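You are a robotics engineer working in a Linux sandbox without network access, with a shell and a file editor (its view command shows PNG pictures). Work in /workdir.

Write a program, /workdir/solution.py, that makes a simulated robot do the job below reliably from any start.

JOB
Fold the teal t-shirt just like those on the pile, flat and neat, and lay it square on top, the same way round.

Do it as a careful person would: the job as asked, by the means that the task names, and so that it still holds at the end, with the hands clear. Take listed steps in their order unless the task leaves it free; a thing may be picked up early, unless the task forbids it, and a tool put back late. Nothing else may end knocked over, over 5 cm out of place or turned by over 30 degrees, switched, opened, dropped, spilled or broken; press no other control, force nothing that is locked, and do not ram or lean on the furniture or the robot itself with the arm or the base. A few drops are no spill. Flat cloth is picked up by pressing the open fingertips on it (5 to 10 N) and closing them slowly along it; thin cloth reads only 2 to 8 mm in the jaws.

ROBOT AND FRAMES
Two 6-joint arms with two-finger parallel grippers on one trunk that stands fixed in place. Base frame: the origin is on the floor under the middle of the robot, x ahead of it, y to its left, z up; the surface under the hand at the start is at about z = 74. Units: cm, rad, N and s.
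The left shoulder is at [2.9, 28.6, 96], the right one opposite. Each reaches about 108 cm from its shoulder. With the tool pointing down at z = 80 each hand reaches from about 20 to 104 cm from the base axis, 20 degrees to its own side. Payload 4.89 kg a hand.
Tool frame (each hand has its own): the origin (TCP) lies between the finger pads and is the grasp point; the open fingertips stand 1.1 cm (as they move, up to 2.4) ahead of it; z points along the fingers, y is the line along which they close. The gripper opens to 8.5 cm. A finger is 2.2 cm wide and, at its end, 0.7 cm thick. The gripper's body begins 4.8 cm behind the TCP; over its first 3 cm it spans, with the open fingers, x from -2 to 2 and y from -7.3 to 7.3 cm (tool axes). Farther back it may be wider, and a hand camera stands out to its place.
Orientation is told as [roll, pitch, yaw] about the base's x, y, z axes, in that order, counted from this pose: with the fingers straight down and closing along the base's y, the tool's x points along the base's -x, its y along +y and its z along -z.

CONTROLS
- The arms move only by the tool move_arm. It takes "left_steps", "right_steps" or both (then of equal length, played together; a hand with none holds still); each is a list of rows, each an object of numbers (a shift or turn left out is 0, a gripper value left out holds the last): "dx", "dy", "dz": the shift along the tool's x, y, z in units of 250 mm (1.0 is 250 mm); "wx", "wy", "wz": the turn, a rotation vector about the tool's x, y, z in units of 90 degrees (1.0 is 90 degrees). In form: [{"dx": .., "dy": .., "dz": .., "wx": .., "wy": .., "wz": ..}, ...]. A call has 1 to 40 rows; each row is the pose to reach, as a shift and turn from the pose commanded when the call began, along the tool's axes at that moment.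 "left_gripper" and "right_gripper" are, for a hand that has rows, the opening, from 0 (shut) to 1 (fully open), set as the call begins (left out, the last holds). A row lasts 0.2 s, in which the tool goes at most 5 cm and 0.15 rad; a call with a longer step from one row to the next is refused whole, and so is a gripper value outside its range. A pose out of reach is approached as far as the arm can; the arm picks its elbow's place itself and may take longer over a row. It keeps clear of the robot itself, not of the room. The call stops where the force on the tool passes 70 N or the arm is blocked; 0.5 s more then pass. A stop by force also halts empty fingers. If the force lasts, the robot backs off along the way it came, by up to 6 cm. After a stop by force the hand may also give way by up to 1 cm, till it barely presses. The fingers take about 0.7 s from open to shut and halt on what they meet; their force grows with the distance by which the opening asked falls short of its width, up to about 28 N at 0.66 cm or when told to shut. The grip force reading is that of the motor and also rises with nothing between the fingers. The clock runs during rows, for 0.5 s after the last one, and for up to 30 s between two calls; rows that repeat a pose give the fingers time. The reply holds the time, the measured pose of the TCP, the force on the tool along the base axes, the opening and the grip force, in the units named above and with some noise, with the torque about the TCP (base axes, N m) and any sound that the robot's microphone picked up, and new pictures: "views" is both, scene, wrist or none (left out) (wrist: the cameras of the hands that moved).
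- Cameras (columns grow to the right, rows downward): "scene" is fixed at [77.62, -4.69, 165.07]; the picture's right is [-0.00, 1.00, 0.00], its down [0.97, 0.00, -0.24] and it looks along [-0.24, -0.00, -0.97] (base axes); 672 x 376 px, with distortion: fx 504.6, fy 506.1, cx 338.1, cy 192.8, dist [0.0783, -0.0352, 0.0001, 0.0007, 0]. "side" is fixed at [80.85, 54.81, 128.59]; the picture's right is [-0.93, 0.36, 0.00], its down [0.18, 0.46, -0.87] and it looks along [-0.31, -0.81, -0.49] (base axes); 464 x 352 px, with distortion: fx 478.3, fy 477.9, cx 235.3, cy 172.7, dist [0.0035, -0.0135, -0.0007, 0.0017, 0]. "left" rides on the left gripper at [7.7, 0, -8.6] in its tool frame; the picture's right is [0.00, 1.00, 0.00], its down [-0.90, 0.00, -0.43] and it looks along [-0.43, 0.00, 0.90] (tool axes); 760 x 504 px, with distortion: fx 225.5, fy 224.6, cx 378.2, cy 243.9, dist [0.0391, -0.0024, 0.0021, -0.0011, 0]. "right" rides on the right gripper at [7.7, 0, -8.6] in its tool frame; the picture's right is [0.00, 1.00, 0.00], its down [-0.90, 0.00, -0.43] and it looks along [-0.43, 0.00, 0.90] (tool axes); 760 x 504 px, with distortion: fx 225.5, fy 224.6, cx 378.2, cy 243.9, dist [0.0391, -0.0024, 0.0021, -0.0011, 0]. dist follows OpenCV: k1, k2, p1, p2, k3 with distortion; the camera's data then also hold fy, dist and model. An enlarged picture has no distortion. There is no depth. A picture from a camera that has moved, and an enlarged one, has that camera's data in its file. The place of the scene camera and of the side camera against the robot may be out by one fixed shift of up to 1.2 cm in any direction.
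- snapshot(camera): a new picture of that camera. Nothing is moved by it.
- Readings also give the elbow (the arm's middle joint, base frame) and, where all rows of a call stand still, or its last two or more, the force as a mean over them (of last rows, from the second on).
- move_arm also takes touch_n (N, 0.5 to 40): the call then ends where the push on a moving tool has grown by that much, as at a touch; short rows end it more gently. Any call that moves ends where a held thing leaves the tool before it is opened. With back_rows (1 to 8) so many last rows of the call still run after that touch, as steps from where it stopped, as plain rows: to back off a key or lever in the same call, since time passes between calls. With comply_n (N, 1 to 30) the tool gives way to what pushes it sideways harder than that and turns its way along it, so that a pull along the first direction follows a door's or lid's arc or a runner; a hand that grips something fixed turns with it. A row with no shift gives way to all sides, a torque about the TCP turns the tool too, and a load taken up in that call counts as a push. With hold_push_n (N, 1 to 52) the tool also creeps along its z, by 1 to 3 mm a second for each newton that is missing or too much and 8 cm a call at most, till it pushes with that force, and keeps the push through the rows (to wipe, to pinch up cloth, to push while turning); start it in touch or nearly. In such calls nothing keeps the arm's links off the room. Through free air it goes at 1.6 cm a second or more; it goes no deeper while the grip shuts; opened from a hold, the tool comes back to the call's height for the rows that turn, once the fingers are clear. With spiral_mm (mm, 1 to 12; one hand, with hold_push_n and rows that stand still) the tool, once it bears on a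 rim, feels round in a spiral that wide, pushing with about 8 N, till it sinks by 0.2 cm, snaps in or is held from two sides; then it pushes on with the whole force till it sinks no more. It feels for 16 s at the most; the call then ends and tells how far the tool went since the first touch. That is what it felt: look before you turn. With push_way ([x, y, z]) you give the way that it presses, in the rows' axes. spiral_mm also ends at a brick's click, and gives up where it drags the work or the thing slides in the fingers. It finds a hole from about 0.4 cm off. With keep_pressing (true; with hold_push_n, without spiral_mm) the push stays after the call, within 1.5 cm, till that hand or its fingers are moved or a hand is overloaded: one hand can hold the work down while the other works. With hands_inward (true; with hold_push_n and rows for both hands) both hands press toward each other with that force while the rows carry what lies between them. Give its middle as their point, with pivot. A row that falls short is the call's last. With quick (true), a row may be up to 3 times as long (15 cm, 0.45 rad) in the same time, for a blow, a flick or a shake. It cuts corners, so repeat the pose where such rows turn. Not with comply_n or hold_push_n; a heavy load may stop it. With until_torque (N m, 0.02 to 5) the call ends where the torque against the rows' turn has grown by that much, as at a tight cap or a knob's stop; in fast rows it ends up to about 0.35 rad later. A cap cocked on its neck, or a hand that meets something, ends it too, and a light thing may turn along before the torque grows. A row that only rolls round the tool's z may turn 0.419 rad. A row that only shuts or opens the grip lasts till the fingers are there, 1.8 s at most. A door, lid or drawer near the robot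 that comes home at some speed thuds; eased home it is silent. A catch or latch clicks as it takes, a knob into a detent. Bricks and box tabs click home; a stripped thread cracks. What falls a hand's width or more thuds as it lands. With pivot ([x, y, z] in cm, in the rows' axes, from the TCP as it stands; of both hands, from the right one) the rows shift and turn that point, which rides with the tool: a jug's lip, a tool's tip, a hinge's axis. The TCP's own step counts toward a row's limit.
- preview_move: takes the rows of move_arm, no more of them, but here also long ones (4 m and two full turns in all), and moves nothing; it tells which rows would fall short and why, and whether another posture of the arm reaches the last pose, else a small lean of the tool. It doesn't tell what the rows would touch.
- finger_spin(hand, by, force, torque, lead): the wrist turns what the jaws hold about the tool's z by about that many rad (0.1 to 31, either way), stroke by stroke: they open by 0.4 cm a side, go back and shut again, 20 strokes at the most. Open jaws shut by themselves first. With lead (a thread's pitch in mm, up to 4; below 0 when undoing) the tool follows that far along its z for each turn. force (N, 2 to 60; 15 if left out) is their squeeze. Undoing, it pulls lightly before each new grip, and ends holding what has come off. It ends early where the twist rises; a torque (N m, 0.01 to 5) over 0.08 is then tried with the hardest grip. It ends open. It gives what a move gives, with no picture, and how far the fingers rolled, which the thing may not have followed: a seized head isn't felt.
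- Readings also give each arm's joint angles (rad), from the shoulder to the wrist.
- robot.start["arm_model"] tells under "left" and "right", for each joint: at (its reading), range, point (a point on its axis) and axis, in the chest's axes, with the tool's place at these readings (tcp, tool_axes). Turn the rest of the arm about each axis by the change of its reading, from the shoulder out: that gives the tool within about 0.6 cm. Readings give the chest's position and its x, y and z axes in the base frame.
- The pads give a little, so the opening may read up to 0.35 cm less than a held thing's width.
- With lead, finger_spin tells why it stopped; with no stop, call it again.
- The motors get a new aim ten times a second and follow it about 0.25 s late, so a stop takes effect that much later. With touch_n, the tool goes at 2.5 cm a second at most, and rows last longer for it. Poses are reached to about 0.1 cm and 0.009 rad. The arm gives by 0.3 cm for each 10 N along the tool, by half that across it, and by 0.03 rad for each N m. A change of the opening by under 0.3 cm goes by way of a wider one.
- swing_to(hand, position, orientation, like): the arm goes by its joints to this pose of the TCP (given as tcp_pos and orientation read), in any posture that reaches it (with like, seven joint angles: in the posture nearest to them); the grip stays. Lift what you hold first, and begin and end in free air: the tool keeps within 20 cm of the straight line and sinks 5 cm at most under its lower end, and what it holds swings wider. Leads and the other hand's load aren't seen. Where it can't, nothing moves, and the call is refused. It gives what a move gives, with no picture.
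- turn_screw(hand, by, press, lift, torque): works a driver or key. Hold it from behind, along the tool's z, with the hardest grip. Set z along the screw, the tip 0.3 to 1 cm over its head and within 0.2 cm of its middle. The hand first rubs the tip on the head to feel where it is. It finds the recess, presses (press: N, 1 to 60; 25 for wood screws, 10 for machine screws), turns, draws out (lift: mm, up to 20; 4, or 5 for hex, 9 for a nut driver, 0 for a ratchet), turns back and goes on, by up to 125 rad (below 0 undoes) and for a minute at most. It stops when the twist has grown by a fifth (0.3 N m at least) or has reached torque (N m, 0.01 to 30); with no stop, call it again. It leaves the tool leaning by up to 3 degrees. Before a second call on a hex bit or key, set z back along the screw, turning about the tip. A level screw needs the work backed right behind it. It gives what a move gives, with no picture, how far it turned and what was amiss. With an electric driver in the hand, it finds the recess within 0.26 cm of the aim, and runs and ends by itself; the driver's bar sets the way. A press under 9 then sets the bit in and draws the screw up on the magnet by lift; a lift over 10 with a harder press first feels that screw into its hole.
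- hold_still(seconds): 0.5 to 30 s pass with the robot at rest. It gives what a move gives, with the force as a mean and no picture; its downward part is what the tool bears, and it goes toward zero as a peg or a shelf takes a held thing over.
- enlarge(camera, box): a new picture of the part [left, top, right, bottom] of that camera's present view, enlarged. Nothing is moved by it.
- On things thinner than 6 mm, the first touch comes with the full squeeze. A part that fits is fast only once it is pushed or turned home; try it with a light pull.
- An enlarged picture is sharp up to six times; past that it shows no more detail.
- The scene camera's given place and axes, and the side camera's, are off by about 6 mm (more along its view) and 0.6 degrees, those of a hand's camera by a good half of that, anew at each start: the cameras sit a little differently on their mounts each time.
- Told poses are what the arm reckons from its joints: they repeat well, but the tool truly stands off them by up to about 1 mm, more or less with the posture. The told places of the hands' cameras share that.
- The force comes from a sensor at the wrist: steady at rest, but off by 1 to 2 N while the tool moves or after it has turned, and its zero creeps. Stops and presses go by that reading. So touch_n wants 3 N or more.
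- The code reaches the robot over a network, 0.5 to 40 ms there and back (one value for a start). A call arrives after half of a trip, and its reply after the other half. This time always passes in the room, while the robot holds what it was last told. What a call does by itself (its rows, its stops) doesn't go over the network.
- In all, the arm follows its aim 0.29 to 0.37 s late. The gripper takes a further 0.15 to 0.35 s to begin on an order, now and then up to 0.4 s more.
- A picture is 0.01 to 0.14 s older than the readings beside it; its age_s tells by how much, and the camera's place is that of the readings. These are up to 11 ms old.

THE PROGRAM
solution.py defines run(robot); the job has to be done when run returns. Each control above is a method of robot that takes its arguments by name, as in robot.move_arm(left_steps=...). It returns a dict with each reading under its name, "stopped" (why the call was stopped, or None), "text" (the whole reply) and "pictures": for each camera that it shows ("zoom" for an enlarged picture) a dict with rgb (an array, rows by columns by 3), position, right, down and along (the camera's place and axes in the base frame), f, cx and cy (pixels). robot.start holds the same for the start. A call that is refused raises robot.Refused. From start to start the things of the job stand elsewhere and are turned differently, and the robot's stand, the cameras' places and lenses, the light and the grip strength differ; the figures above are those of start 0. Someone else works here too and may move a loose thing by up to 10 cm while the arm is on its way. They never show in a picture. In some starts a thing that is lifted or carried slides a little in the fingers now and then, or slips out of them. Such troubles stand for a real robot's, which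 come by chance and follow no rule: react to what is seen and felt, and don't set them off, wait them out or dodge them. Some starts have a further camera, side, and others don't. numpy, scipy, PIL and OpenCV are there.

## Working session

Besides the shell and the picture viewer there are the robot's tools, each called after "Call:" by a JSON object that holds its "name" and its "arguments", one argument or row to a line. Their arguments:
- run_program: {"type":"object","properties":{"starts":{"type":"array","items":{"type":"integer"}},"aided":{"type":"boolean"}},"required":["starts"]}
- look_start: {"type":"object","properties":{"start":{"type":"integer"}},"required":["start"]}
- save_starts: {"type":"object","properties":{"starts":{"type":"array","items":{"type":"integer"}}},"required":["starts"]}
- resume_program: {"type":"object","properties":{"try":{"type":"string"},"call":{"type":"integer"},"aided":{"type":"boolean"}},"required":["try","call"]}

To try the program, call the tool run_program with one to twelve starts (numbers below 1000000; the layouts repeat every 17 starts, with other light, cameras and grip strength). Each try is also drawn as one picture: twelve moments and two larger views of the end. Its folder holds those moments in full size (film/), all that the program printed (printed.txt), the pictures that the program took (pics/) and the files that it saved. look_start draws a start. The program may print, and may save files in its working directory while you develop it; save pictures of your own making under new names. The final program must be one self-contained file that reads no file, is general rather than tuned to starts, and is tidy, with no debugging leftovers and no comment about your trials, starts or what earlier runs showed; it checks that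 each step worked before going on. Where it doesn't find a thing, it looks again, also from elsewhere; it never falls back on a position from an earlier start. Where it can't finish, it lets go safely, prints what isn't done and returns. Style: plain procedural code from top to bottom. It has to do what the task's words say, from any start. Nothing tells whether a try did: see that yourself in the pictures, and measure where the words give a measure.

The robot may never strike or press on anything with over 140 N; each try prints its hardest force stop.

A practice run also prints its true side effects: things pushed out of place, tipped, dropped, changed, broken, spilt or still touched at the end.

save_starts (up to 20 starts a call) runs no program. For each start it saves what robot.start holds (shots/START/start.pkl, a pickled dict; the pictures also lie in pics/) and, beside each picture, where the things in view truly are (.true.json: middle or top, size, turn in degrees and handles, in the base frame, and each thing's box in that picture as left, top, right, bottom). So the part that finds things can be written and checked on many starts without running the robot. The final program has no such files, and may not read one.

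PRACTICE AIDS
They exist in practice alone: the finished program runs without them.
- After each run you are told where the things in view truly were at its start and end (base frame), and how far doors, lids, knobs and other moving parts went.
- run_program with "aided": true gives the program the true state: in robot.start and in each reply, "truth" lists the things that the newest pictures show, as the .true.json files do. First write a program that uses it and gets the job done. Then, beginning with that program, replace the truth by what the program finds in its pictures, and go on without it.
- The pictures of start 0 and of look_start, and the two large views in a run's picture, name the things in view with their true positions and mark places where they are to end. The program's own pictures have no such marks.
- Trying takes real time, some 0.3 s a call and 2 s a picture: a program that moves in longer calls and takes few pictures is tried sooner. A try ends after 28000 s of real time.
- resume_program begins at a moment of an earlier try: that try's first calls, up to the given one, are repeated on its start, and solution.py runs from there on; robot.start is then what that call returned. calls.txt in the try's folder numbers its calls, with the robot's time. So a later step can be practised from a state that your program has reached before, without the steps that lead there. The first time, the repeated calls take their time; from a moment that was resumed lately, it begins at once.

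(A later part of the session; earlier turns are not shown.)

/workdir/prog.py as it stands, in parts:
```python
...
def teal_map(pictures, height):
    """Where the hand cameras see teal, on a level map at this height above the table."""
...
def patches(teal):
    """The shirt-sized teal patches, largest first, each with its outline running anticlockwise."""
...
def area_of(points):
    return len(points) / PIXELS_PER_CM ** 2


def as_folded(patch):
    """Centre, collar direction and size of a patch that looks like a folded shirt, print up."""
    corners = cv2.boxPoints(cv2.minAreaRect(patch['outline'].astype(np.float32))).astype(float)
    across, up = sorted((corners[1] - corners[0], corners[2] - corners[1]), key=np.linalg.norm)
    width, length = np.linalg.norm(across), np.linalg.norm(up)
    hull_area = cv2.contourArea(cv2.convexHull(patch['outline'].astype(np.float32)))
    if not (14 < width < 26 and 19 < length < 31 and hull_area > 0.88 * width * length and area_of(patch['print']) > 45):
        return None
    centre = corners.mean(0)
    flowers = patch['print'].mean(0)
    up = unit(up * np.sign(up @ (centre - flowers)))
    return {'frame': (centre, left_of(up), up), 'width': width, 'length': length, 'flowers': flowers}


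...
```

```bash
cd /workdir; ls runs/023_start47/pics | tail -30; cat tmp/axis3.py | head -50; cat tmp/ends.py; cat tmp/fin.py; grep -h "PILE\|END" runs/023_start47/log.txt runs/023_start34/log.txt
```

```text
055_right.json
055_right.png
057_zoom.json
057_zoom.png
063_left.json
063_left.png
063_right.json
063_right.png
070_left.json
070_left.png
070_right.json
070_right.png
071_zoom.json
071_zoom.png
078_left.json
078_left.png
079_left.json
079_left.png
079_right.json
079_right.png
081_zoom.json
081_zoom.png
090_scene.json
090_scene.png
092_scene.json
092_scene.png
096_left.json
096_left.png
098_zoom.json
098_zoom.png
import sys; sys.path.insert(0,'/workdir/tmp')
from axis import *
seq={}
for k,n,ps,t in states(sys.argv[1]):
    s=P.find_shirt(ps)
    if s is None: continue
    hem=P.find_hem(s) if s['area']>1200 else None
    if hem and P.as_flat(s,hem): seq[k]=[(n,ps,t,s,P.as_flat(s,hem))]
    elif k in seq: seq[k].append((n,ps,t,P.find_shirt(ps,0.6 if len(seq[k])<3 else 1.2)))
for k,q in seq.items():
    fr=q[0][4]; out=[]
    for n,ps,t,s,*_ in q[:4]:
        a,u=P.to_frame(fr,np.array(t[2][:2])); l,r=P.side_reach(s,fr,[4,22,34])
        out.append('neck %.1f,%.1f L %s R %s'%(a,u,l.round(1),r.round(1)))
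    print(k,' | '.join([out[0][:14]]+out[1:]))
import sys,glob,ast,numpy as np,re
def looks(d):
    out=[]
    for l in open(d+'/log.txt'):
        if l.startswith('LOOK'):
            t=l.split(' ',2); a=ast.literal_eval('['+t[2].replace('] [(','], [(').replace('] []','], []')+']'); out.append((float(t[1]),a[0][0] if a[0] else None,a[1]))
    return out
if __name__=='__main__':
  for d in sorted(glob.glob(f'runs/{sys.argv[1]}_*'),key=lambda s:int(s.split('start')[1])):
    L=looks(d); txt=open(d+'/log.txt').read()
    pk=re.findall(r'^packet (\S+) .* (\S+)$',txt,re.M)
    for t,s,p in L:
        if s and p and s[0][2]>78:
            (c,yaw)=max(p,key=lambda q:q[0][2]); u=np.array([np.cos(np.radians(yaw+90)),np.sin(np.radians(yaw+90))]); e=np.array([-u[1],u[0]])
            F=lambda q:np.round([(np.array(q[:2])-c[:2])@u,(np.array(q[:2])-c[:2])@e],1).tolist()
            print(d[5:],t,'pk',pk[-1:],'neck',F(s[2]),s[2][2],'corners',[F(q) for q in s[4]],'hem',[F(q) for q in s[1][:2]],'top',s[3],'pile',c[:2],yaw)
import glob,cv2,sys; sys.path.insert(0,'/workdir')
from vis import *
ims=[]
for spec in sys.argv[1].split(','):
  for d in sorted(glob.glob(f'runs/{spec}'),key=lambda s:int(s.split('start')[1])):
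    for i in eval(sys.argv[2]) if len(sys.argv)>2 else [-1]:
        f=sorted(glob.glob(d+'/pics/*zoom.png'))[i]
        im=cv2.imread(f)[:,:,::-1].copy(); h,w=im.shape[:2]; S=int(sys.argv[4]) if len(sys.argv)>4 else 440
        im=cv2.resize(im,(int(w*S/h),S),interpolation=cv2.INTER_AREA)
        g=im.astype(float); im=np.clip(g*(150/np.median(g[...,1])),0,255).astype(np.uint8)
        cv2.putText(im,d[5:],(5,22),0,0.7,(255,0,0),2); ims.append(im)
sheet(ims,int(sys.argv[3]) if len(sys.argv)>3 else 4,'tmp/a.png')
PILE [61.15, 33.99] -104.02 18.59 22.47 4.06 [-0.12, -4.81]
PILE [61.17, 34.05] -104.01 18.58 22.45 4.06 [-0.09, -4.74]
PILE [74.4, 35.22] -88.54 18.19 21.88 4.02 [-0.15, -4.67]
PILE [74.42, 35.21] -88.52 18.19 21.89 4.02 [-0.17, -4.53]
```

```bash
cd /workdir; cat tmp/axis.py; cat > tmp/sq.py <<'E'
import sys,glob,json; sys.path.insert(0,'/workdir'); sys.path.insert(0,'/workdir/tmp')
import numpy as np, cv2, prog as P
P.log=lambda *a:None
def load(f):
    j=json.load(open(f[:-4]+'.json')); j['rgb']=cv2.imread(f)[:,:,::-1].copy(); return j
if __name__=='__main__':
  ims=[]
  for d in sys.argv[1:]:
    f=sorted(glob.glob(f'runs/{d}/pics/*left.png'))
    p=load(f[-1]); print(f[-1],p['position'])
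    t=P.teal_map([p],5.0)
    for q in P.patches(t):
        c=cv2.minAreaRect(q['outline'].astype(np.float32)); print(q['area'],c,cv2.contourArea(cv2.convexHull(q['outline'].astype(np.float32)))/c[1][0]/c[1][1],P.area_of(q['print']))
    ims.append(np.hstack([cv2.resize(p['rgb'],(543,360))[:,:,::-1],np.dstack([t*255]*3)]))
  cv2.imwrite('tmp/a.png',np.vstack(ims))
E
python3 tmp/sq.py 023_start47 023_start34
```

```text
import sys,glob,os,json,numpy as np
sys.path.insert(0,'/workdir'); sys.path.insert(0,'/workdir/tmp')
import prog as P, vis, story, fake2
from ends import looks
P.log=lambda *a:None
def setpile(k):
    x,y,a=fake2.PILES[k%17]; u=np.array([np.cos(np.radians(a+90)),np.sin(np.radians(a+90))]); c=np.array([x,y])
    P.pile.update(frame=(c,P.left_of(u),u),width=18.4,length=22.2,height=4.2,flowers=c-4.6*u)
def truth(f):
    t=f.replace('.png','.true.json')
    return json.load(open(t)) if os.path.exists(t) else None
def states(run):
  for d in sorted(glob.glob(f'runs/{run}_*'),key=lambda s:int(s.split('start')[1])):
    k=int(d.split('start')[1]); setpile(k)
    ns=sorted({os.path.basename(f)[:3] for f in glob.glob(d+'/pics/*_left.png')+glob.glob(d+'/pics/*_right.png')})[1:]
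    L=looks(d)
    ns=[n for n in ns if all(json.load(open(f))['position'][2]>104 for f in glob.glob(f'{d}/pics/{n}_left.json')+glob.glob(f'{d}/pics/{n}_right.json'))]
    if len(ns)!=len(L): print('skip',d,len(ns),len(L)); continue
    for n,l in zip(ns,L):
        fs=[f'{d}/pics/{n}_{h}.png' for h in ('left','right')]
        if not all(map(os.path.exists,fs)): continue
        yield k,n,[vis.load(f) for f in fs],l[1]
if __name__=='__main__':
  for k,n,ps,t in states(sys.argv[1]):
    s=P.find_shirt(ps)
    if s is None or s['area']<1200: continue
    hem=P.find_hem(s)
    if not hem: continue
    lv=np.arange(3,20,2.); l,r=P.side_reach(s,hem,lv); c=np.polyfit(lv,(l-r)/2,1)
    a,u=P.to_frame(hem,np.array(t[2][:2])); A,U=P.to_frame(hem,s['outline'])
    hm=P.to_frame(hem,np.mean(t[1][:2],0)[:2])
    col=A[U>U.max()-1.5]; l2,r2=P.side_reach(s,hem,[37.5,38.5])
    print(k,n,'true hem mid %.1f %.1f'%(hm[0]-c[1],hm[1]),'neck off %.1f at %.1f'%(a-np.polyval(c,u)-(hm[0]-c[1]),u),'slope %.3f'%c[0],'collar est %.1f'%((col.max()+col.min())/2-np.polyval(c,41)),'sh',((l2-r2)/2-np.polyval(c,38)).round(1),(l2+r2).round(),'len %.1f'%U.max(),'area %d'%s['area'],'top',t[3])
runs/023_start47/pics/096_left.png [56.69, 34.02, 119.13]
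441.40625 ((60.512062072753906, 34.48438262939453), (22.310441970825195, 23.38809585571289), 77.24661254882812) 0.8775818630220439 91.625
runs/023_start34/pics/096_left.png [69.8, 34.88, 118.97]
399.1875 ((74.23653411865234, 34.788394927978516), (23.505781173706055, 19.87574005126953), 5.524302959442139) 0.876045644664944 80.8125
```

View /workdir/tmp/a.png

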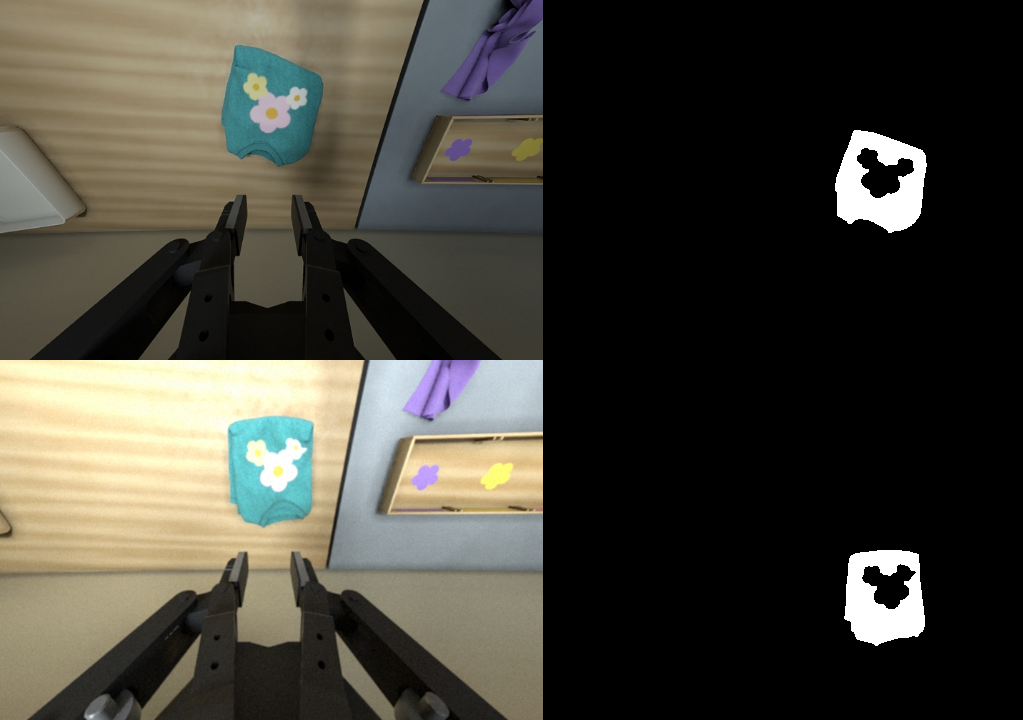

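```bash
cd /workdir; sed -i 's/hull_area > 0.88 \* width/hull_area > 0.85 * width/' prog.py; cat > tmp/variants.json <<'E'
{"all":{"tol":6,"attempts":1,"pat":1,"limit":200},"2":{"wipe":3},"5":{"cross_op":2.5,"cross_in":0.6},"6":{"taut":0.3},"12":{"over":-1,"wipe":3},"13":{"end_h":1.0,"cross_op":2.5,"cross_in":0.6},"14":{"corner_in":2.0,"taut":0.3}}
E
cat prog.py dev.py > solution.py; python3 fake2.py 0,10 2>&1 | tail -8
```

```text
Done: the shirt lies folded on the pile.
0 88 calls
call 69 stage 10 left short by 2.1 [46. 40. 90.] [-0.7  -0.23  2.6   2.44  0.95  1.34]
Done: the shirt lies folded on the pile.
10 88 calls
```

Call:
{"name": "run_program", "arguments": {
  "starts": [51,52,53,55,56,57,61,62,63,64,65,67],
  "aided": true
}}

```text
start 51: the program ran to its end; ended at 218 s after 93 calls; force stops 0; side effects: none; picture: runs/025_start51/film.png
truly, at the start (base frame, cm): teal t-shirt middle [74.3, -4.2, 76.2], its own corners (two of the hem, then the upper outer ends) [[79.4, -3.5, 74.5], [77.6, -4.4, 74.2], [70.5, 1.5, 74.1], [82.7, -12.0, 74.1]], the middle of its top edge [69.5, -8.6, 74.2], 23% lying open; folded teal t-shirt middle [74.4, 35.5, 77.1], turned -89.0 degrees; folded teal t-shirt middle [75.4, 35.8, 75.0], turned -92.0 degrees
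truly, at the end (base frame, cm): teal t-shirt middle [72.0, 35.8, 79.4], its own corners (two of the hem, then the upper outer ends) [[80.5, 41.4, 78.9], [79.5, 31.1, 78.6], [73.5, 32.6, 79.0], [75.7, 42.1, 80.1]], the middle of its top edge [83.5, 36.9, 78.3], 28% lying open; folded teal t-shirt middle [74.2, 35.2, 77.1], turned -89.0 degrees; folded teal t-shirt middle [75.2, 35.6, 75.0], turned -92.0 degrees; shirt basket middle [75.5, -49.2, 77.0], turned -93.0 degrees
Done: the shirt lies folded on the pile.

start 52: the program ran to its end; ended at 251 s after 108 calls; force stops 0; side effects: none; picture: runs/025_start52/film.png
truly, at the start (base frame, cm): teal t-shirt middle [69.3, 5.8, 76.2], its own corners (two of the hem, then the upper outer ends) [[74.4, 6.5, 74.5], [72.6, 5.6, 74.2], [65.5, 11.5, 74.1], [77.7, -2.0, 74.1]], the middle of its top edge [64.5, 1.4, 74.2], 23% lying open; folded teal t-shirt middle [80.0, 44.5, 77.1], turned -68.0 degrees; folded teal t-shirt middle [80.8, 45.3, 75.0], turned -71.0 degrees; shirt basket middle [72.2, -39.6, 77.0], turned -80.0 degrees
truly, at the end (base frame, cm): teal t-shirt middle [76.9, 44.0, 79.3], its own corners (two of the hem, then the upper outer ends) [[82.5, 52.3, 78.5], [86.2, 44.5, 78.5], [81.2, 39.6, 79.0], [80.3, 44.4, 79.3]], the middle of its top edge [87.3, 49.7, 78.3], 30% lying open; shirt basket middle [72.2, -39.6, 77.0], turned -80.0 degrees; folded teal t-shirt middle [78.1, 44.5, 77.1], turned -61.0 degrees; folded teal t-shirt middle [76.8, 44.4, 75.0], turned -62.0 degrees
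Done: the shirt lies folded on the pile.

start 53: the program ran to its end; ended at 231 s after 96 calls; force stops 0; side effects: none; picture: runs/025_start53/film.png
truly, at the start (base frame, cm): teal t-shirt middle [69.3, 0.8, 76.2], its own corners (two of the hem, then the upper outer ends) [[74.4, 1.5, 74.5], [72.6, 0.6, 74.2], [65.5, 6.5, 74.1], [77.7, -7.0, 74.1]], the middle of its top edge [64.5, -3.6, 74.2], 23% lying open; folded teal t-shirt middle [61.9, 40.0, 77.1], turned -78.0 degrees; folded teal t-shirt middle [63.0, 41.2, 75.0], turned -81.0 degrees; shirt basket middle [74.1, -41.8, 77.0], turned -86.0 degrees
truly, at the end (base frame, cm): teal t-shirt middle [58.4, 38.8, 79.3], its own corners (two of the hem, then the upper outer ends) [[69.0, 47.0, 79.6], [67.7, 35.2, 79.6], [61.8, 41.1, 78.6], [59.2, 46.8, 79.5]], the middle of its top edge [69.1, 40.8, 78.3], 28% lying open; folded teal t-shirt middle [61.2, 39.3, 77.1], turned -80.0 degrees; folded teal t-shirt middle [62.3, 40.5, 75.0], turned -82.0 degrees; shirt basket middle [74.1, -41.8, 77.0], turned -86.0 degrees
Done: the shirt lies folded on the pile.

start 55: the program ran to its end; ended at 279 s after 119 calls; force stops 0; side effects: none; picture: runs/025_start55/film.png
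truly, at the start (base frame, cm): teal t-shirt middle [74.3, 5.8, 76.2], its own corners (two of the hem, then the upper outer ends) [[79.4, 6.5, 74.5], [77.6, 5.6, 74.2], [70.5, 11.5, 74.1], [82.7, -2.0, 74.1]], the middle of its top edge [69.5, 1.4, 74.2], 23% lying open; folded teal t-shirt middle [76.2, 45.7, 77.1], turned -98.0 degrees; folded teal t-shirt middle [77.2, 45.3, 75.0], turned -100.0 degrees
truly, at the end (base frame, cm): teal t-shirt middle [71.0, 46.5, 79.1], its own corners (two of the hem, then the upper outer ends) [[79.0, 52.2, 78.7], [78.2, 41.3, 79.0], [76.5, 48.8, 78.6], [76.0, 43.1, 79.3]], the middle of its top edge [83.2, 45.9, 78.3], 31% lying open; folded teal t-shirt middle [73.6, 46.1, 77.1], turned -93.0 degrees; folded teal t-shirt middle [73.9, 46.0, 75.0], turned -96.0 degrees
Done: the shirt lies folded on the pile.

start 56: the program ran to its end; ended at 231 s after 94 calls; force stops 0; side effects: none; picture: runs/025_start56/film.png
truly, at the start (base frame, cm): teal t-shirt middle [69.3, 5.8, 76.2], its own corners (two of the hem, then the upper outer ends) [[74.4, 6.5, 74.5], [72.6, 5.6, 74.2], [65.5, 11.5, 74.1], [77.7, -2.0, 74.1]], the middle of its top edge [64.5, 1.4, 74.2], 23% lying open; folded teal t-shirt middle [68.2, 44.6, 77.1], turned -87.0 degrees; folded teal t-shirt middle [69.3, 45.2, 75.0], turned -89.0 degrees; shirt basket middle [69.6, -44.5, 77.0], turned -92.0 degrees
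truly, at the end (base frame, cm): teal t-shirt middle [65.0, 45.5, 79.1], its own corners (two of the hem, then the upper outer ends) [[72.5, 50.9, 79.1], [72.0, 39.7, 79.0], [68.3, 46.5, 78.6], [70.4, 42.9, 79.1]], the middle of its top edge [77.5, 47.5, 78.4], 31% lying open; folded teal t-shirt middle [68.0, 44.4, 77.1], turned -87.0 degrees; folded teal t-shirt middle [69.1, 45.0, 75.0], turned -90.0 degrees; shirt basket middle [69.6, -44.5, 77.0], turned -92.0 degrees
Done: the shirt lies folded on the pile.

start 57: the program ran to its end; ended at 221 s after 93 calls; force stops 0; side effects: none; picture: runs/025_start57/film.png
truly, at the start (base frame, cm): teal t-shirt middle [69.3, 5.8, 76.2], its own corners (two of the hem, then the upper outer ends) [[74.4, 6.5, 74.5], [72.6, 5.6, 74.2], [65.5, 11.5, 74.1], [77.7, -2.0, 74.1]], the middle of its top edge [64.5, 1.4, 74.2], 23% lying open; folded teal t-shirt middle [63.2, 35.1, 77.1], turned -81.0 degrees; folded teal t-shirt middle [64.3, 36.3, 75.0], turned -83.0 degrees; shirt basket middle [74.6, -36.7, 77.0], turned -66.0 degrees
truly, at the end (base frame, cm): teal t-shirt middle [60.9, 34.6, 79.4], its own corners (two of the hem, then the upper outer ends) [[66.2, 41.3, 79.1], [68.6, 31.5, 78.5], [64.2, 31.8, 78.8], [65.8, 32.4, 80.1]], the middle of its top edge [73.0, 36.4, 78.3], 30% lying open; folded teal t-shirt middle [63.1, 35.1, 77.1], turned -81.0 degrees; folded teal t-shirt middle [64.3, 36.3, 75.0], turned -83.0 degrees; shirt basket middle [74.6, -36.7, 77.0], turned -66.0 degrees
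Done: the shirt lies folded on the pile.

start 61: the program ran to its end; ended at 226 s after 96 calls; force stops 0; side effects: none; picture: runs/025_start61/film.png
truly, at the start (base frame, cm): teal t-shirt middle [69.3, 5.8, 76.2], its own corners (two of the hem, then the upper outer ends) [[74.4, 6.5, 74.5], [72.6, 5.6, 74.2], [65.5, 11.5, 74.1], [77.7, -2.0, 74.1]], the middle of its top edge [64.5, 1.4, 74.2], 23% lying open; folded teal t-shirt middle [62.8, 37.4, 77.1], turned -61.0 degrees; folded teal t-shirt middle [63.4, 37.8, 75.0], turned -64.0 degrees; shirt basket middle [71.9, -41.5, 77.0], turned -106.0 degrees
truly, at the end (base frame, cm): teal t-shirt middle [59.9, 36.1, 79.2], its own corners (two of the hem, then the upper outer ends) [[63.9, 44.5, 78.6], [67.8, 37.0, 78.8], [61.5, 38.9, 79.1], [66.5, 35.8, 79.6]], the middle of its top edge [70.8, 41.9, 78.3], 31% lying open; folded teal t-shirt middle [62.8, 37.3, 77.1], turned -61.0 degrees; folded teal t-shirt middle [63.4, 37.8, 75.0], turned -64.0 degrees; shirt basket middle [71.9, -41.5, 77.0], turned -106.0 degrees
Done: the shirt lies folded on the pile.

start 62: the program ran to its end; ended at 222 s after 96 calls; force stops 0; side effects: none; picture: runs/025_start62/film.png
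truly, at the start (base frame, cm): teal t-shirt middle [69.3, 5.8, 76.2], its own corners (two of the hem, then the upper outer ends) [[74.4, 6.5, 74.5], [72.6, 5.6, 74.2], [65.5, 11.5, 74.1], [77.7, -2.0, 74.1]], the middle of its top edge [64.5, 1.4, 74.2], 23% lying open; folded teal t-shirt middle [63.7, 39.5, 77.1], turned -67.0 degrees; folded teal t-shirt middle [64.5, 40.2, 75.0], turned -69.0 degrees
truly, at the end (base frame, cm): teal t-shirt middle [60.7, 39.0, 79.1], its own corners (two of the hem, then the upper outer ends) [[64.8, 49.4, 78.4], [69.2, 36.9, 79.3], [63.1, 41.6, 78.6], [65.7, 38.3, 79.9]], the middle of its top edge [72.2, 45.6, 78.3], 32% lying open; folded teal t-shirt middle [63.7, 39.5, 77.1], turned -67.0 degrees; folded teal t-shirt middle [64.5, 40.2, 75.0], turned -69.0 degrees; shirt basket middle [76.3, -37.9, 77.0], turned -100.0 degrees
Done: the shirt lies folded on the pile.

start 63: the program ran to its end; ended at 240 s after 99 calls; force stops 0; side effects: none; picture: runs/025_start63/film.png
truly, at the start (base frame, cm): teal t-shirt middle [69.3, 0.8, 76.2], its own corners (two of the hem, then the upper outer ends) [[74.4, 1.5, 74.5], [72.6, 0.6, 74.2], [65.5, 6.5, 74.1], [77.7, -7.0, 74.1]], the middle of its top edge [64.5, -3.6, 74.2], 23% lying open; folded teal t-shirt middle [70.5, 28.4, 77.1], turned -73.0 degrees; folded teal t-shirt middle [71.5, 29.5, 75.0], turned -75.0 degrees; shirt basket middle [78.5, -49.3, 77.0], turned -86.0 degrees
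truly, at the end (base frame, cm): teal t-shirt middle [67.5, 27.7, 79.3], its own corners (two of the hem, then the upper outer ends) [[75.2, 33.9, 78.7], [76.4, 26.7, 78.8], [68.8, 27.3, 78.6], [70.3, 26.1, 80.2]], the middle of its top edge [78.1, 32.6, 78.3], 29% lying open; folded teal t-shirt middle [70.5, 28.3, 77.1], turned -73.0 degrees; folded teal t-shirt middle [71.5, 29.4, 75.0], turned -76.0 degrees
Done: the shirt lies folded on the pile.

start 64: the program ran to its end; ended at 221 s after 93 calls; force stops 0; side effects: none; picture: runs/025_start64/film.png
truly, at the start (base frame, cm): teal t-shirt middle [69.3, 5.8, 76.2], its own corners (two of the hem, then the upper outer ends) [[74.4, 6.5, 74.5], [72.6, 5.6, 74.2], [65.5, 11.5, 74.1], [77.7, -2.0, 74.1]], the middle of its top edge [64.5, 1.4, 74.2], 23% lying open; folded teal t-shirt middle [60.9, 33.8, 77.1], turned -105.0 degrees; folded teal t-shirt middle [61.8, 33.8, 75.0], turned -107.0 degrees; shirt basket middle [78.9, -39.3, 77.0], turned -81.0 degrees
truly, at the end (base frame, cm): teal t-shirt middle [57.0, 34.4, 79.4], its own corners (two of the hem, then the upper outer ends) [[67.1, 36.4, 78.7], [63.0, 28.1, 79.0], [57.6, 32.8, 78.7], [59.6, 36.9, 79.0]], the middle of its top edge [68.2, 32.4, 78.3], 29% lying open; folded teal t-shirt middle [59.3, 33.2, 77.1], turned -107.0 degrees; folded teal t-shirt middle [60.4, 33.4, 75.0], turned -109.0 degrees; shirt basket middle [78.9, -39.3, 77.0], turned -81.0 degrees
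Done: the shirt lies folded on the pile.

start 65: the program ran to its end; ended at 232 s after 93 calls; force stops 0; side effects: none; picture: runs/025_start65/film.png
truly, at the start (base frame, cm): teal t-shirt middle [69.3, 5.8, 76.2], its own corners (two of the hem, then the upper outer ends) [[74.4, 6.5, 74.5], [72.6, 5.6, 74.2], [65.5, 11.5, 74.1], [77.7, -2.0, 74.1]], the middle of its top edge [64.5, 1.4, 74.2], 23% lying open; folded teal t-shirt middle [57.2, 50.2, 77.1], turned -90.0 degrees; folded teal t-shirt middle [58.2, 50.5, 75.0], turned -93.0 degrees
truly, at the end (base frame, cm): teal t-shirt middle [54.6, 50.6, 79.3], its own corners (two of the hem, then the upper outer ends) [[63.5, 57.1, 78.6], [61.9, 46.5, 79.1], [56.0, 47.5, 78.7], [57.2, 49.0, 79.8]], the middle of its top edge [66.2, 53.1, 78.3], 29% lying open; folded teal t-shirt middle [57.2, 50.2, 77.1], turned -90.0 degrees; folded teal t-shirt middle [58.2, 50.5, 75.0], turned -93.0 degrees
Done: the shirt lies folded on the pile.

start 67: the program ran to its end; ended at 251 s after 105 calls; force stops 0; side effects: none; picture: runs/025_start67/film.png
truly, at the start (base frame, cm): teal t-shirt middle [69.3, 5.8, 76.2], its own corners (two of the hem, then the upper outer ends) [[74.4, 6.5, 74.5], [72.6, 5.6, 74.2], [65.5, 11.5, 74.1], [77.7, -2.0, 74.1]], the middle of its top edge [64.5, 1.4, 74.2], 23% lying open; folded teal t-shirt middle [71.9, 44.5, 77.1], turned -67.0 degrees; folded teal t-shirt middle [72.6, 45.2, 75.0], turned -69.0 degrees; shirt basket middle [72.7, -38.3, 77.0], turned -72.0 degrees
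truly, at the end (base frame, cm): teal t-shirt middle [67.7, 42.9, 79.2], its own corners (two of the hem, then the upper outer ends) [[71.5, 53.2, 78.6], [76.5, 41.1, 78.6], [72.2, 45.2, 78.7], [73.3, 42.7, 79.2]], the middle of its top edge [79.0, 48.0, 78.3], 33% lying open; folded teal t-shirt middle [69.5, 43.5, 77.1], turned -63.0 degrees; folded teal t-shirt middle [69.9, 43.7, 75.0], turned -66.0 degrees; shirt basket middle [72.7, -38.3, 77.0], turned -72.0 degrees
Done: the shirt lies folded on the pile.
```

```bash
cd /workdir; python3 tmp/ends.py 025; grep -H "END\|^packet\|^side\|LEAN" runs/025_*/log.txt | sed 's/runs.025_//;s/.log.txt//' | cut -c1-230; python3 tmp/fin.py '025_*' '[-4]' 4 440
```

```text
025_start51 178.5 pk [('21.87', '18.69')] neck [9.3, 1.5] 78.3 corners [[-11.1, 9.5], [-10.8, -8.4], [9.4, -7.4], [7.9, 10.1]] hem [[6.4, 6.1], [4.9, -4.2]] top 81.6 pile [74.2, 35.2] -89.0
025_start51 185.0 pk [('21.87', '18.69')] neck [9.3, 1.5] 78.3 corners [[-11.1, 9.5], [-10.8, -8.4], [9.4, -7.4], [7.9, 10.1]] hem [[6.4, 6.1], [4.9, -4.2]] top 81.6 pile [74.2, 35.2] -89.0
025_start51 208.9 pk [('21.87', '18.69')] neck [9.3, 1.5] 78.3 corners [[-11.2, 9.5], [-10.9, -8.5], [8.8, -8.2], [7.9, 10.2]] hem [[6.4, 6.1], [5.2, -4.2]] top 81.4 pile [74.2, 35.2] -89.0
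025_start51 214.9 pk [('21.87', '18.69')] neck [9.3, 1.5] 78.3 corners [[-11.2, 9.5], [-10.9, -8.5], [8.8, -8.2], [7.9, 10.2]] hem [[6.4, 6.1], [5.2, -4.2]] top 81.4 pile [74.2, 35.2] -89.0
025_start52 191.9 pk [('21.38', '18.52')] neck [10.0, 0.5] 78.3 corners [[-11.2, 9.4], [-10.8, -8.7], [10.2, -7.5], [8.4, 10.3]] hem [[6.8, 4.8], [6.3, -3.5]] top 81.8 pile [68.8, 39.8] -67.0
025_start52 203.5 pk [('21.38', '18.52')] neck [10.7, 0.3] 78.3 corners [[-10.5, 9.6], [-10.3, -8.6], [10.7, -7.8], [9.2, 10.1]] hem [[7.5, 4.6], [6.9, -3.8]] top 81.7 pile [78.1, 44.5] -61.0
025_start52 212.0 pk [('21.38', '18.52')] neck [10.7, 0.3] 78.3 corners [[-10.5, 9.6], [-10.3, -8.6], [10.7, -7.8], [9.2, 10.1]] hem [[7.5, 4.6], [6.9, -3.8]] top 81.7 pile [78.1, 44.5] -61.0
025_start52 238.2 pk [('21.38', '18.52')] neck [10.6, 0.1] 78.3 corners [[-10.6, 9.7], [-10.4, -8.5], [9.9, -8.5], [9.3, 9.9]] hem [[7.6, 4.7], [7.1, -3.9]] top 81.3 pile [78.1, 44.5] -61.0
025_start52 246.6 pk [('21.38', '18.52')] neck [10.6, 0.1] 78.3 corners [[-10.6, 9.7], [-10.4, -8.5], [9.9, -8.5], [9.3, 9.9]] hem [[7.6, 4.7], [7.1, -3.9]] top 81.3 pile [78.1, 44.5] -61.0
025_start53 194.0 pk [('22.79', '18.66')] neck [7.8, 0.1] 78.4 corners [[-11.6, 9.1], [-11.7, -9.3], [7.1, -9.9], [8.5, 8.4]] hem [[8.9, 6.2], [5.6, -5.1]] top 81.8 pile [61.2, 39.3] -80.0
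025_start53 199.3 pk [('22.79', '18.66')] neck [7.8, 0.1] 78.4 corners [[-11.6, 9.1], [-11.7, -9.3], [7.1, -9.9], [8.5, 8.4]] hem [[8.9, 6.2], [5.6, -5.1]] top 81.8 pile [61.2, 39.3] -80.0
025_start53 221.7 pk [('22.79', '18.66')] neck [8.0, 0.1] 78.3 corners [[-11.0, 9.8], [-11.8, -9.4], [7.1, -9.8], [8.5, 8.4]] hem [[9.0, 6.2], [5.7, -5.2]] top 81.6 pile [61.2, 39.3] -80.0
025_start53 227.2 pk [('22.79', '18.66')] neck [8.0, 0.1] 78.3 corners [[-11.0, 9.8], [-11.8, -9.4], [7.1, -9.8], [8.5, 8.4]] hem [[9.0, 6.2], [5.7, -5.2]] top 81.6 pile [61.2, 39.3] -80.0
025_start55 229.2 pk [('22.84', '19.34')] neck [9.3, 0.2] 78.3 corners [[-11.9, -9.3], [8.6, -9.6], [7.6, 10.1], [-12.2, 9.3]] hem [[4.9, 6.2], [4.4, -4.6]] top 81.4 pile [70.5, 45.9] -95.0
025_start55 240.0 pk [('22.84', '19.34')] neck [9.6, 0.4] 78.3 corners [[-11.9, -9.0], [8.9, -9.4], [7.9, 10.2], [-12.1, 9.4]] hem [[5.1, 6.4], [4.7, -4.5]] top 81.4 pile [73.6, 46.1] -93.0
025_start55 246.1 pk [('22.84', '19.34')] neck [9.6, 0.4] 78.3 corners [[-11.9, -9.0], [8.9, -9.4], [7.9, 10.2], [-12.1, 9.4]] hem [[5.1, 6.4], [4.7, -4.5]] top 81.4 pile [73.6, 46.1] -93.0
025_start55 269.3 pk [('22.84', '19.34')] neck [9.6, 0.3] 78.3 corners [[-12.1, -9.0], [9.0, -9.5], [7.9, 10.2], [-12.1, 9.4]] hem [[5.1, 6.4], [4.8, -4.6]] top 81.3 pile [73.6, 46.1] -93.0
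025_start55 275.4 pk [('22.84', '19.34')] neck [9.6, 0.3] 78.3 corners [[-12.1, -9.0], [9.0, -9.5], [7.9, 10.2], [-12.1, 9.4]] hem [[5.1, 6.4], [4.8, -4.6]] top 81.3 pile [73.6, 46.1] -93.0
025_start56 192.7 pk [('23.15', '19.27')] neck [9.6, 2.6] 78.4 corners [[-12.2, 10.3], [-12.7, -8.3], [9.2, -7.3], [7.3, 11.9]] hem [[4.8, 6.3], [3.6, -4.7]] top 81.7 pile [68.0, 44.4] -87.0
025_start56 198.6 pk [('23.15', '19.27')] neck [9.6, 2.6] 78.4 corners [[-12.2, 10.3], [-12.7, -8.3], [9.2, -7.3], [7.3, 11.9]] hem [[4.8, 6.3], [3.6, -4.7]] top 81.7 pile [68.0, 44.4] -87.0
025_start56 220.4 pk [('23.15', '19.27')] neck [9.6, 2.6] 78.4 corners [[-12.2, 10.3], [-12.9, -8.2], [9.2, -7.3], [7.3, 11.8]] hem [[4.8, 6.3], [3.7, -4.9]] top 81.4 pile [68.0, 44.4] -87.0
025_start56 226.9 pk [('23.15', '19.27')] neck [9.6, 2.6] 78.4 corners [[-12.2, 10.3], [-12.9, -8.2], [9.2, -7.3], [7.3, 11.8]] hem [[4.8, 6.3], [3.7, -4.9]] top 81.4 pile [68.0, 44.4] -87.0
025_start57 184.5 pk [('22.43', '19.08')] neck [10.0, -0.3] 78.3 corners [[-11.2, 8.8], [-11.7, -8.7], [9.9, -9.1], [8.8, 8.6]] hem [[3.9, 5.6], [4.6, -4.6]] top 81.8 pile [63.1, 35.1] -81.0
025_start57 189.8 pk [('22.43', '19.08')] neck [10.0, -0.3] 78.3 corners [[-11.2, 8.8], [-11.7, -8.7], [9.9, -9.1], [8.8, 8.6]] hem [[3.9, 5.6], [4.6, -4.6]] top 81.8 pile [63.1, 35.1] -81.0
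025_start57 212.6 pk [('22.43', '19.08')] neck [10.0, -0.3] 78.3 corners [[-11.3, 8.7], [-11.7, -8.7], [9.8, -9.1], [8.8, 8.6]] hem [[4.0, 5.6], [4.9, -4.4]] top 81.4 pile [63.1, 35.1] -81.0
025_start57 218.0 pk [('22.43', '19.08')] neck [10.0, -0.3] 78.3 corners [[-11.3, 8.7], [-11.7, -8.7], [9.8, -9.1], [8.8, 8.6]] hem [[4.0, 5.6], [4.9, -4.4]] top 81.4 pile [63.1, 35.1] -81.0
025_start61 187.3 pk [('22.65', '19.05')] neck [9.2, 0.1] 78.3 corners [[-12.8, 9.1], [-12.8, -8.7], [9.1, -8.6], [7.7, 10.0]] hem [[4.3, 5.6], [3.7, -2.8]] top 81.3 pile [62.8, 37.3] -61.0
025_start61 193.0 pk [('22.65', '19.05')] neck [9.2, 0.1] 78.3 corners [[-12.8, 9.1], [-12.8, -8.7], [9.1, -8.6], [7.7, 10.0]] hem [[4.3, 5.6], [3.7, -2.8]] top 81.3 pile [62.8, 37.3] -61.0
025_start61 216.5 pk [('22.65', '19.05')] neck [9.2, 0.1] 78.3 corners [[-12.9, 9.1], [-12.9, -8.9], [9.1, -8.6], [7.7, 10.0]] hem [[4.5, 5.8], [4.2, -2.7]] top 81.0 pile [62.8, 37.3] -61.0
025_start61 222.3 pk [('22.65', '19.05')] neck [9.2, 0.1] 78.3 corners [[-12.9, 9.1], [-12.9, -8.9], [9.1, -8.6], [7.7, 10.0]] hem [[4.5, 5.8], [4.2, -2.7]] top 81.0 pile [62.8, 37.3] -61.0
025_start62 183.1 pk [('23.72', '20.71')] neck [10.2, 2.3] 78.3 corners [[-12.5, 9.8], [-12.0, -9.4], [9.5, -7.7], [8.2, 10.9]] hem [[5.0, 8.6], [4.3, -4.5]] top 81.6 pile [63.7, 39.5] -67.0
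025_start62 188.6 pk [('23.72', '20.71')] neck [10.2, 2.3] 78.3 corners [[-12.5, 9.8], [-12.0, -9.4], [9.5, -7.7], [8.2, 10.9]] hem [[5.0, 8.6], [4.3, -4.5]] top 81.6 pile [63.7, 39.5] -67.0
025_start62 211.2 pk [('23.72', '20.71')] neck [10.2, 2.3] 78.3 corners [[-12.7, 9.7], [-12.1, -9.4], [9.5, -7.7], [8.9, 10.2]] hem [[4.9, 8.7], [4.0, -4.5]] top 81.4 pile [63.7, 39.5] -67.0
025_start62 217.5 pk [('23.72', '20.71')] neck [10.2, 2.3] 78.3 corners [[-12.7, 9.7], [-12.1, -9.4], [9.5, -7.7], [8.9, 10.2]] hem [[4.9, 8.7], [4.0, -4.5]] top 81.4 pile [63.7, 39.5] -67.0
025_start63 201.5 pk [('22.38', '19.31')] neck [8.5, 1.9] 78.3 corners [[-12.2, 8.6], [-11.2, -8.7], [7.9, -8.3], [6.1, 10.5]] hem [[6.1, 4.0], [4.9, -3.2]] top 82.0 pile [70.5, 28.3] -73.0
025_start63 207.3 pk [('22.38', '19.31')] neck [8.5, 1.9] 78.3 corners [[-12.2, 8.6], [-11.2, -8.7], [7.9, -8.3], [6.1, 10.5]] hem [[6.1, 4.0], [4.9, -3.2]] top 82.0 pile [70.5, 28.3] -73.0
025_start63 230.4 pk [('22.38', '19.31')] neck [8.5, 1.9] 78.3 corners [[-12.4, 8.7], [-11.7, -8.6], [7.9, -8.3], [6.2, 10.4]] hem [[6.1, 4.0], [5.2, -3.3]] top 82.0 pile [70.5, 28.3] -73.0
025_start63 236.6 pk [('22.38', '19.31')] neck [8.5, 1.9] 78.3 corners [[-12.4, 8.7], [-11.7, -8.6], [7.9, -8.3], [6.2, 10.4]] hem [[6.1, 4.0], [5.2, -3.3]] top 82.0 pile [70.5, 28.3] -73.0
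025_start64 185.8 pk [('21.36', '19.18')] neck [8.6, 1.8] 78.3 corners [[-11.2, -8.6], [8.3, -8.3], [6.9, 11.0], [-11.8, 8.5]] hem [[6.4, 5.3], [4.7, -3.8]] top 82.1 pile [59.3, 33.2] -107.0
025_start64 190.6 pk [('21.36', '19.18')] neck [8.6, 1.8] 78.3 corners [[-11.2, -8.6], [8.3, -8.3], [6.9, 11.0], [-11.8, 8.5]] hem [[6.4, 5.3], [4.7, -3.8]] top 82.1 pile [59.3, 33.2] -107.0
025_start64 212.6 pk [('21.36', '19.18')] neck [8.7, 1.8] 78.3 corners [[-11.3, -8.7], [8.5, -8.2], [6.9, 11.1], [-12.0, 8.6]] hem [[6.5, 5.3], [5.0, -3.8]] top 82.0 pile [59.3, 33.2] -107.0
025_start64 217.4 pk [('21.36', '19.18')] neck [8.7, 1.8] 78.3 corners [[-11.3, -8.7], [8.5, -8.2], [6.9, 11.1], [-12.0, 8.6]] hem [[6.5, 5.3], [5.0, -3.8]] top 82.0 pile [59.3, 33.2] -107.0
025_start65 194.3 pk [('21.73', '19.07')] neck [8.9, 2.9] 78.3 corners [[-11.8, 8.3], [-11.9, -9.0], [9.1, -7.1], [7.7, 10.7]] hem [[6.2, 6.9], [4.5, -3.7]] top 81.7 pile [57.2, 50.2] -90.0
025_start65 199.9 pk [('21.73', '19.07')] neck [8.9, 2.9] 78.3 corners [[-11.8, 8.3], [-11.9, -9.0], [9.1, -7.1], [7.7, 10.7]] hem [[6.2, 6.9], [4.5, -3.7]] top 81.7 pile [57.2, 50.2] -90.0
025_start65 222.6 pk [('21.73', '19.07')] neck [9.0, 2.9] 78.3 corners [[-12.0, 8.4], [-12.1, -9.0], [9.2, -7.1], [7.7, 10.6]] hem [[6.3, 6.9], [4.7, -3.7]] top 81.7 pile [57.2, 50.2] -90.0
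025_start65 228.1 pk [('21.73', '19.07')] neck [9.0, 2.9] 78.3 corners [[-12.0, 8.4], [-12.1, -9.0], [9.2, -7.1], [7.7, 10.6]] hem [[6.3, 6.9], [4.7, -3.7]] top 81.7 pile [57.2, 50.2] -90.0
025_start67 200.6 pk [('22.76', '20.61')] neck [10.2, -0.1] 78.3 corners [[-12.3, 9.9], [-11.7, -8.3], [8.9, -10.7], [8.5, 9.7]] hem [[5.9, 7.7], [4.8, -5.2]] top 81.5 pile [66.3, 41.7] -65.0
025_start67 211.1 pk [('22.76', '20.61')] neck [10.6, -0.2] 78.3 corners [[-11.9, 10.1], [-11.6, -8.2], [9.0, -10.8], [8.8, 9.6]] hem [[6.2, 7.7], [5.0, -5.2]] top 81.5 pile [69.5, 43.5] -63.0
025_start67 217.2 pk [('22.76', '20.61')] neck [10.6, -0.2] 78.3 corners [[-11.9, 10.1], [-11.6, -8.2], [9.0, -10.8], [8.8, 9.6]] hem [[6.2, 7.7], [5.0, -5.2]] top 81.5 pile [69.5, 43.5] -63.0
025_start67 240.4 pk [('22.76', '20.61')] neck [10.5, -0.3] 78.3 corners [[-12.0, 10.2], [-11.7, -8.3], [9.0, -10.8], [8.8, 9.6]] hem [[6.2, 7.7], [5.1, -5.3]] top 81.6 pile [69.5, 43.5] -63.0
025_start67 246.5 pk [('22.76', '20.61')] neck [10.5, -0.3] 78.3 corners [[-12.0, 10.2], [-11.7, -8.3], [9.0, -10.8], [8.8, 9.6]] hem [[6.2, 7.7], [5.1, -5.3]] top 81.6 pile [69.5, 43.5] -63.0
start51:side [8.63, 8.66, 8.69, 8.73, 9.0, 9.03, 9.06, 9.08, 8.89, 8.87, 8.66, 8.45, 8.48, 8.51, 8.54, 8.57, 8.57, 8.38]
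start51:side [8.56, 8.61, 8.8, 8.8, 9.0, 8.99, 9.11, 9.18, 9.16, 9.13, 9.3, 9.32, 9.29, 9.48, 9.48, 9.45, 9.42, 9.19]
start51:packet 21.87 [9.19, 9.22, 9.26, 9.29, 9.33, 9.37] [9.09, 9.29, 9.26, 9.23, 9.19, 9.16] 18.69
start51:LEAN 0.8
start51:END [1.3, 0.61] [0.58, 1.64] [0.12, -1.4] 0.08
start51:END [1.31, 0.63] [0.58, 1.58] [0.12, -1.41] 0.07
start52:side [8.58, 8.6, 8.72, 8.84, 8.96, 9.08, 9.13, 9.06, 9.15, 9.05, 9.08, 8.96, 8.88, 8.78, 8.9, 9.02, 9.04, 8.99]
start52:side [8.41, 8.52, 8.63, 8.76, 8.8, 8.81, 8.84, 8.82, 8.7, 8.58, 8.57, 8.59, 8.47, 8.35, 8.42, 8.36, 8.24, 8.28]
start52:packet 21.38 [9.4, 9.29, 9.22, 9.15, 9.05, 8.87] [9.12, 8.98, 9.04, 8.93, 8.78, 8.63] 18.52
start52:LEAN 0.8
start52:END [0.88, 0.97] [-0.05, 1.5] [0.42, -0.71] 0.02
start52:END [0.86, 1.0] [0.03, 1.48] [0.95, -0.77] 0.11
start52:END [0.89, 1.04] [-0.06, 1.44] [0.94, -0.96] 0.1
start53:side [6.43, 6.81, 7.16, 7.51, 7.71, 7.88, 8.03, 8.18, 8.3, 8.48, 8.47, 8.57, 8.72, 8.86, 9.0, 9.08, 9.14, 9.25]
start53:side [8.7, 9.03, 9.12, 9.21, 9.3, 9.4, 9.49, 9.58, 9.56, 9.51, 9.55, 9.47, 9.46, 9.38, 9.24, 9.26, 9.14, 8.99]
start53:packet 22.79 [9.12, 9.0, 8.92, 8.79, 8.9, 8.99] [9.17, 9.29, 9.43, 9.49, 9.41, 9.55] 18.66
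start53:LEAN 0.8
start53:END [2.0, 0.67] [0.53, 0.15] [-1.0, -2.25] -0.04
start53:END [1.79, 0.68] [0.42, -0.0] [-0.98, -2.28] -0.04
start55:side [8.65, 8.99, 9.1, 9.2, 9.27, 9.15, 9.24, 9.11, 9.2, 9.16, 9.15, 9.16, 9.0, 8.97, 9.0, 8.92, 9.02, 8.95]
start55:side [9.1, 9.26, 9.43, 9.38, 9.45, 9.43, 9.53, 9.48, 9.38, 9.47, 9.43, 9.33, 9.44, 9.38, 9.48, 9.43, 9.56, 9.48]
start55:packet 22.84 [9.66, 9.6, 9.47, 9.57, 9.49, 9.36] [9.66, 9.54, 9.63, 9.48, 9.35, 9.55] 19.34
start55:LEAN 0.8
start55:END [2.15, 1.2] [0.08, 1.73] [0.07, -1.49] 0.02
start55:END [1.96, 1.3] [0.14, 1.59] [0.55, -2.75] 0.05
start55:END [2.17, 1.3] [0.23, 1.6] [0.44, -2.75] 0.06
start56:side [7.8, 7.87, 7.95, 8.03, 8.11, 8.19, 8.26, 8.34, 8.42, 8.5, 8.58, 8.63, 8.49, 8.56, 8.64, 8.71, 8.79, 8.87]
start56:side [9.37, 9.63, 9.8, 9.79, 9.94, 10.1, 10.06, 10.16, 10.15, 10.08, 10.0, 9.92, 10.02, 9.93, 9.94, 9.86, 9.79, 9.71]
start56:packet 23.15 [9.29, 9.15, 9.05, 8.95, 8.95, 8.88] [9.98, 9.63, 9.69, 9.68, 9.8, 9.93] 19.27
start56:LEAN 0.8
start56:END [2.09, 1.73] [1.55, 2.1] [0.84, -1.77] 0.07
start56:END [2.11, 2.0] [1.63, 2.02] [0.83, -1.71] 0.07
start57:side [8.91, 9.2, 9.27, 9.33, 9.39, 9.45, 9.51, 9.45, 9.38, 9.44, 9.45, 9.3, 9.36, 9.42, 9.48, 9.54, 9.6, 9.61]
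start57:side [8.79, 9.01, 9.02, 9.14, 9.15, 9.09, 9.03, 9.15, 9.17, 8.86, 8.8, 8.74, 8.68, 8.83, 8.81, 8.76, 8.7, 8.64]
start57:packet 22.43 [9.95, 9.85, 9.88, 10.0, 9.83, 9.91] [8.74, 8.7, 8.63, 8.79, 8.72, 9.06] 19.08
start57:LEAN 0.8
start57:END [1.68, 1.19] [-0.29, 1.93] [-0.24, -0.96] 0.06
start57:END [1.57, 1.11] [-0.52, 1.85] [-0.18, -0.99] 0.04
start61:side [9.31, 9.48, 9.65, 9.74, 9.74, 9.77, 9.71, 9.62, 9.47, 9.55, 9.56, 9.51, 9.39, 9.33, 9.5, 9.53, 9.59, 9.58]
start61:side [8.47, 8.55, 8.57, 8.7, 8.77, 8.87, 8.92, 8.91, 8.98, 9.06, 9.06, 9.03, 9.05, 9.03, 9.06, 9.16, 9.2, 9.2]
start61:packet 22.65 [9.87, 9.8, 9.85, 9.93, 9.93, 9.69] [9.1, 9.04, 9.03, 9.03, 9.11, 8.99] 19.05
start61:LEAN 0.35
start61:END [1.87, 1.25] [-0.17, 1.65] [0.32, -1.45] 0.0
start61:END [1.73, 1.22] [-0.01, 1.65] [0.27, -1.53] 0.02
start62:side [8.12, 8.26, 8.45, 8.61, 8.58, 8.73, 8.66, 8.82, 8.77, 8.81, 8.87, 8.79, 8.72, 8.86, 8.92, 8.99, 8.93, 8.85]
start62:side [9.2, 9.27, 9.4, 9.67, 9.74, 9.82, 9.89, 9.97, 10.04, 10.01, 9.94, 9.99, 9.84, 9.91, 9.95, 9.81, 9.82, 9.67]
start62:packet 23.72 [9.59, 9.96, 10.14, 10.32, 10.6, 10.17] [10.0, 9.79, 9.67, 9.73, 9.62, 9.36] 20.71
start62:LEAN 0.5
start62:END [1.7, 2.42] [1.02, 2.25] [0.6, -1.1] 0.07
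start62:END [1.66, 2.33] [1.04, 2.04] [0.69, -1.24] 0.05
start63:side [5.73, 6.08, 6.5, 6.85, 7.31, 7.49, 7.85, 8.11, 8.31, 8.42, 8.53, 8.64, 8.75, 8.86, 8.97, 9.07, 9.18, 9.21]
start63:side [8.03, 8.27, 8.51, 8.76, 8.94, 9.09, 9.23, 9.3, 9.38, 9.43, 9.46, 9.45, 9.39, 9.34, 9.4, 9.29, 9.3, 9.07]
start63:packet 22.38 [8.56, 8.49, 8.85, 9.15, 9.25, 9.23] [10.01, 9.78, 9.48, 9.38, 9.08, 8.78] 19.31
start63:LEAN 0.8
start63:END [1.32, 1.07] [0.28, 1.51] [0.72, -1.62] 0.02
start63:END [1.48, 1.22] [0.06, 1.4] [0.55, -1.7] 0.03
start64:side [8.15, 8.53, 8.66, 8.78, 8.91, 9.04, 9.2, 9.17, 9.18, 9.09, 9.17, 9.09, 9.22, 9.21, 9.23, 9.28, 9.23, 9.33]
start64:side [8.18, 8.5, 8.73, 8.84, 8.95, 9.06, 9.18, 9.26, 9.35, 9.32, 9.4, 9.42, 9.44, 9.32, 9.42, 9.49, 9.43, 9.3]
start64:packet 21.36 [9.6, 9.43, 9.43, 9.49, 9.4, 9.31] [9.38, 9.47, 9.48, 9.55, 9.49, 9.23] 19.18
start64:LEAN 0.8
start64:END [2.21, 0.45] [0.33, 1.24] [-0.26, -2.53] -0.06
start64:END [2.22, 0.62] [0.52, 1.18] [-0.27, -2.54] -0.02
start65:side [8.18, 8.38, 8.46, 8.53, 8.61, 8.68, 8.76, 8.83, 8.86, 8.73, 8.77, 8.63, 8.56, 8.53, 8.61, 8.69, 8.76, 8.84]
start65:side [8.96, 9.14, 9.14, 9.28, 9.38, 9.4, 9.7, 9.73, 9.89, 9.83, 9.97, 9.93, 9.85, 9.78, 9.7, 9.83, 9.8, 9.72]
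start65:packet 21.73 [9.07, 8.96, 9.05, 9.13, 8.99, 9.09] [9.94, 9.87, 9.77, 9.68, 9.58, 9.49] 19.07
start65:LEAN 0.8
start65:END [2.49, 0.75] [0.47, 1.61] [0.82, -1.25] 0.04
start65:END [2.5, 0.96] [0.47, 1.49] [0.79, -1.34] 0.04
start67:side [9.37, 9.6, 9.82, 9.99, 10.02, 10.06, 10.01, 9.92, 9.79, 9.75, 9.74, 9.7, 9.51, 9.37, 9.35, 9.51, 9.61, 9.4]
start67:side [8.79, 8.87, 9.04, 9.17, 9.28, 9.38, 9.46, 9.45, 9.46, 9.41, 9.43, 9.41, 9.33, 9.33, 9.35, 9.33, 9.26, 9.26]
start67:packet 22.76 [10.67, 10.71, 10.63, 10.4, 10.15, 9.92] [9.07, 9.31, 9.41, 9.52, 9.54, 9.9] 20.61
start67:LEAN 0.65
start67:END [2.94, 1.49] [0.79, 2.3] [-0.21, -0.61] 0.01
start67:END [2.93, 1.69] [0.82, 2.31] [-0.02, -2.21] 0.04
start67:END [2.9, 1.71] [0.76, 2.28] [0.0, -2.22] 0.04
```

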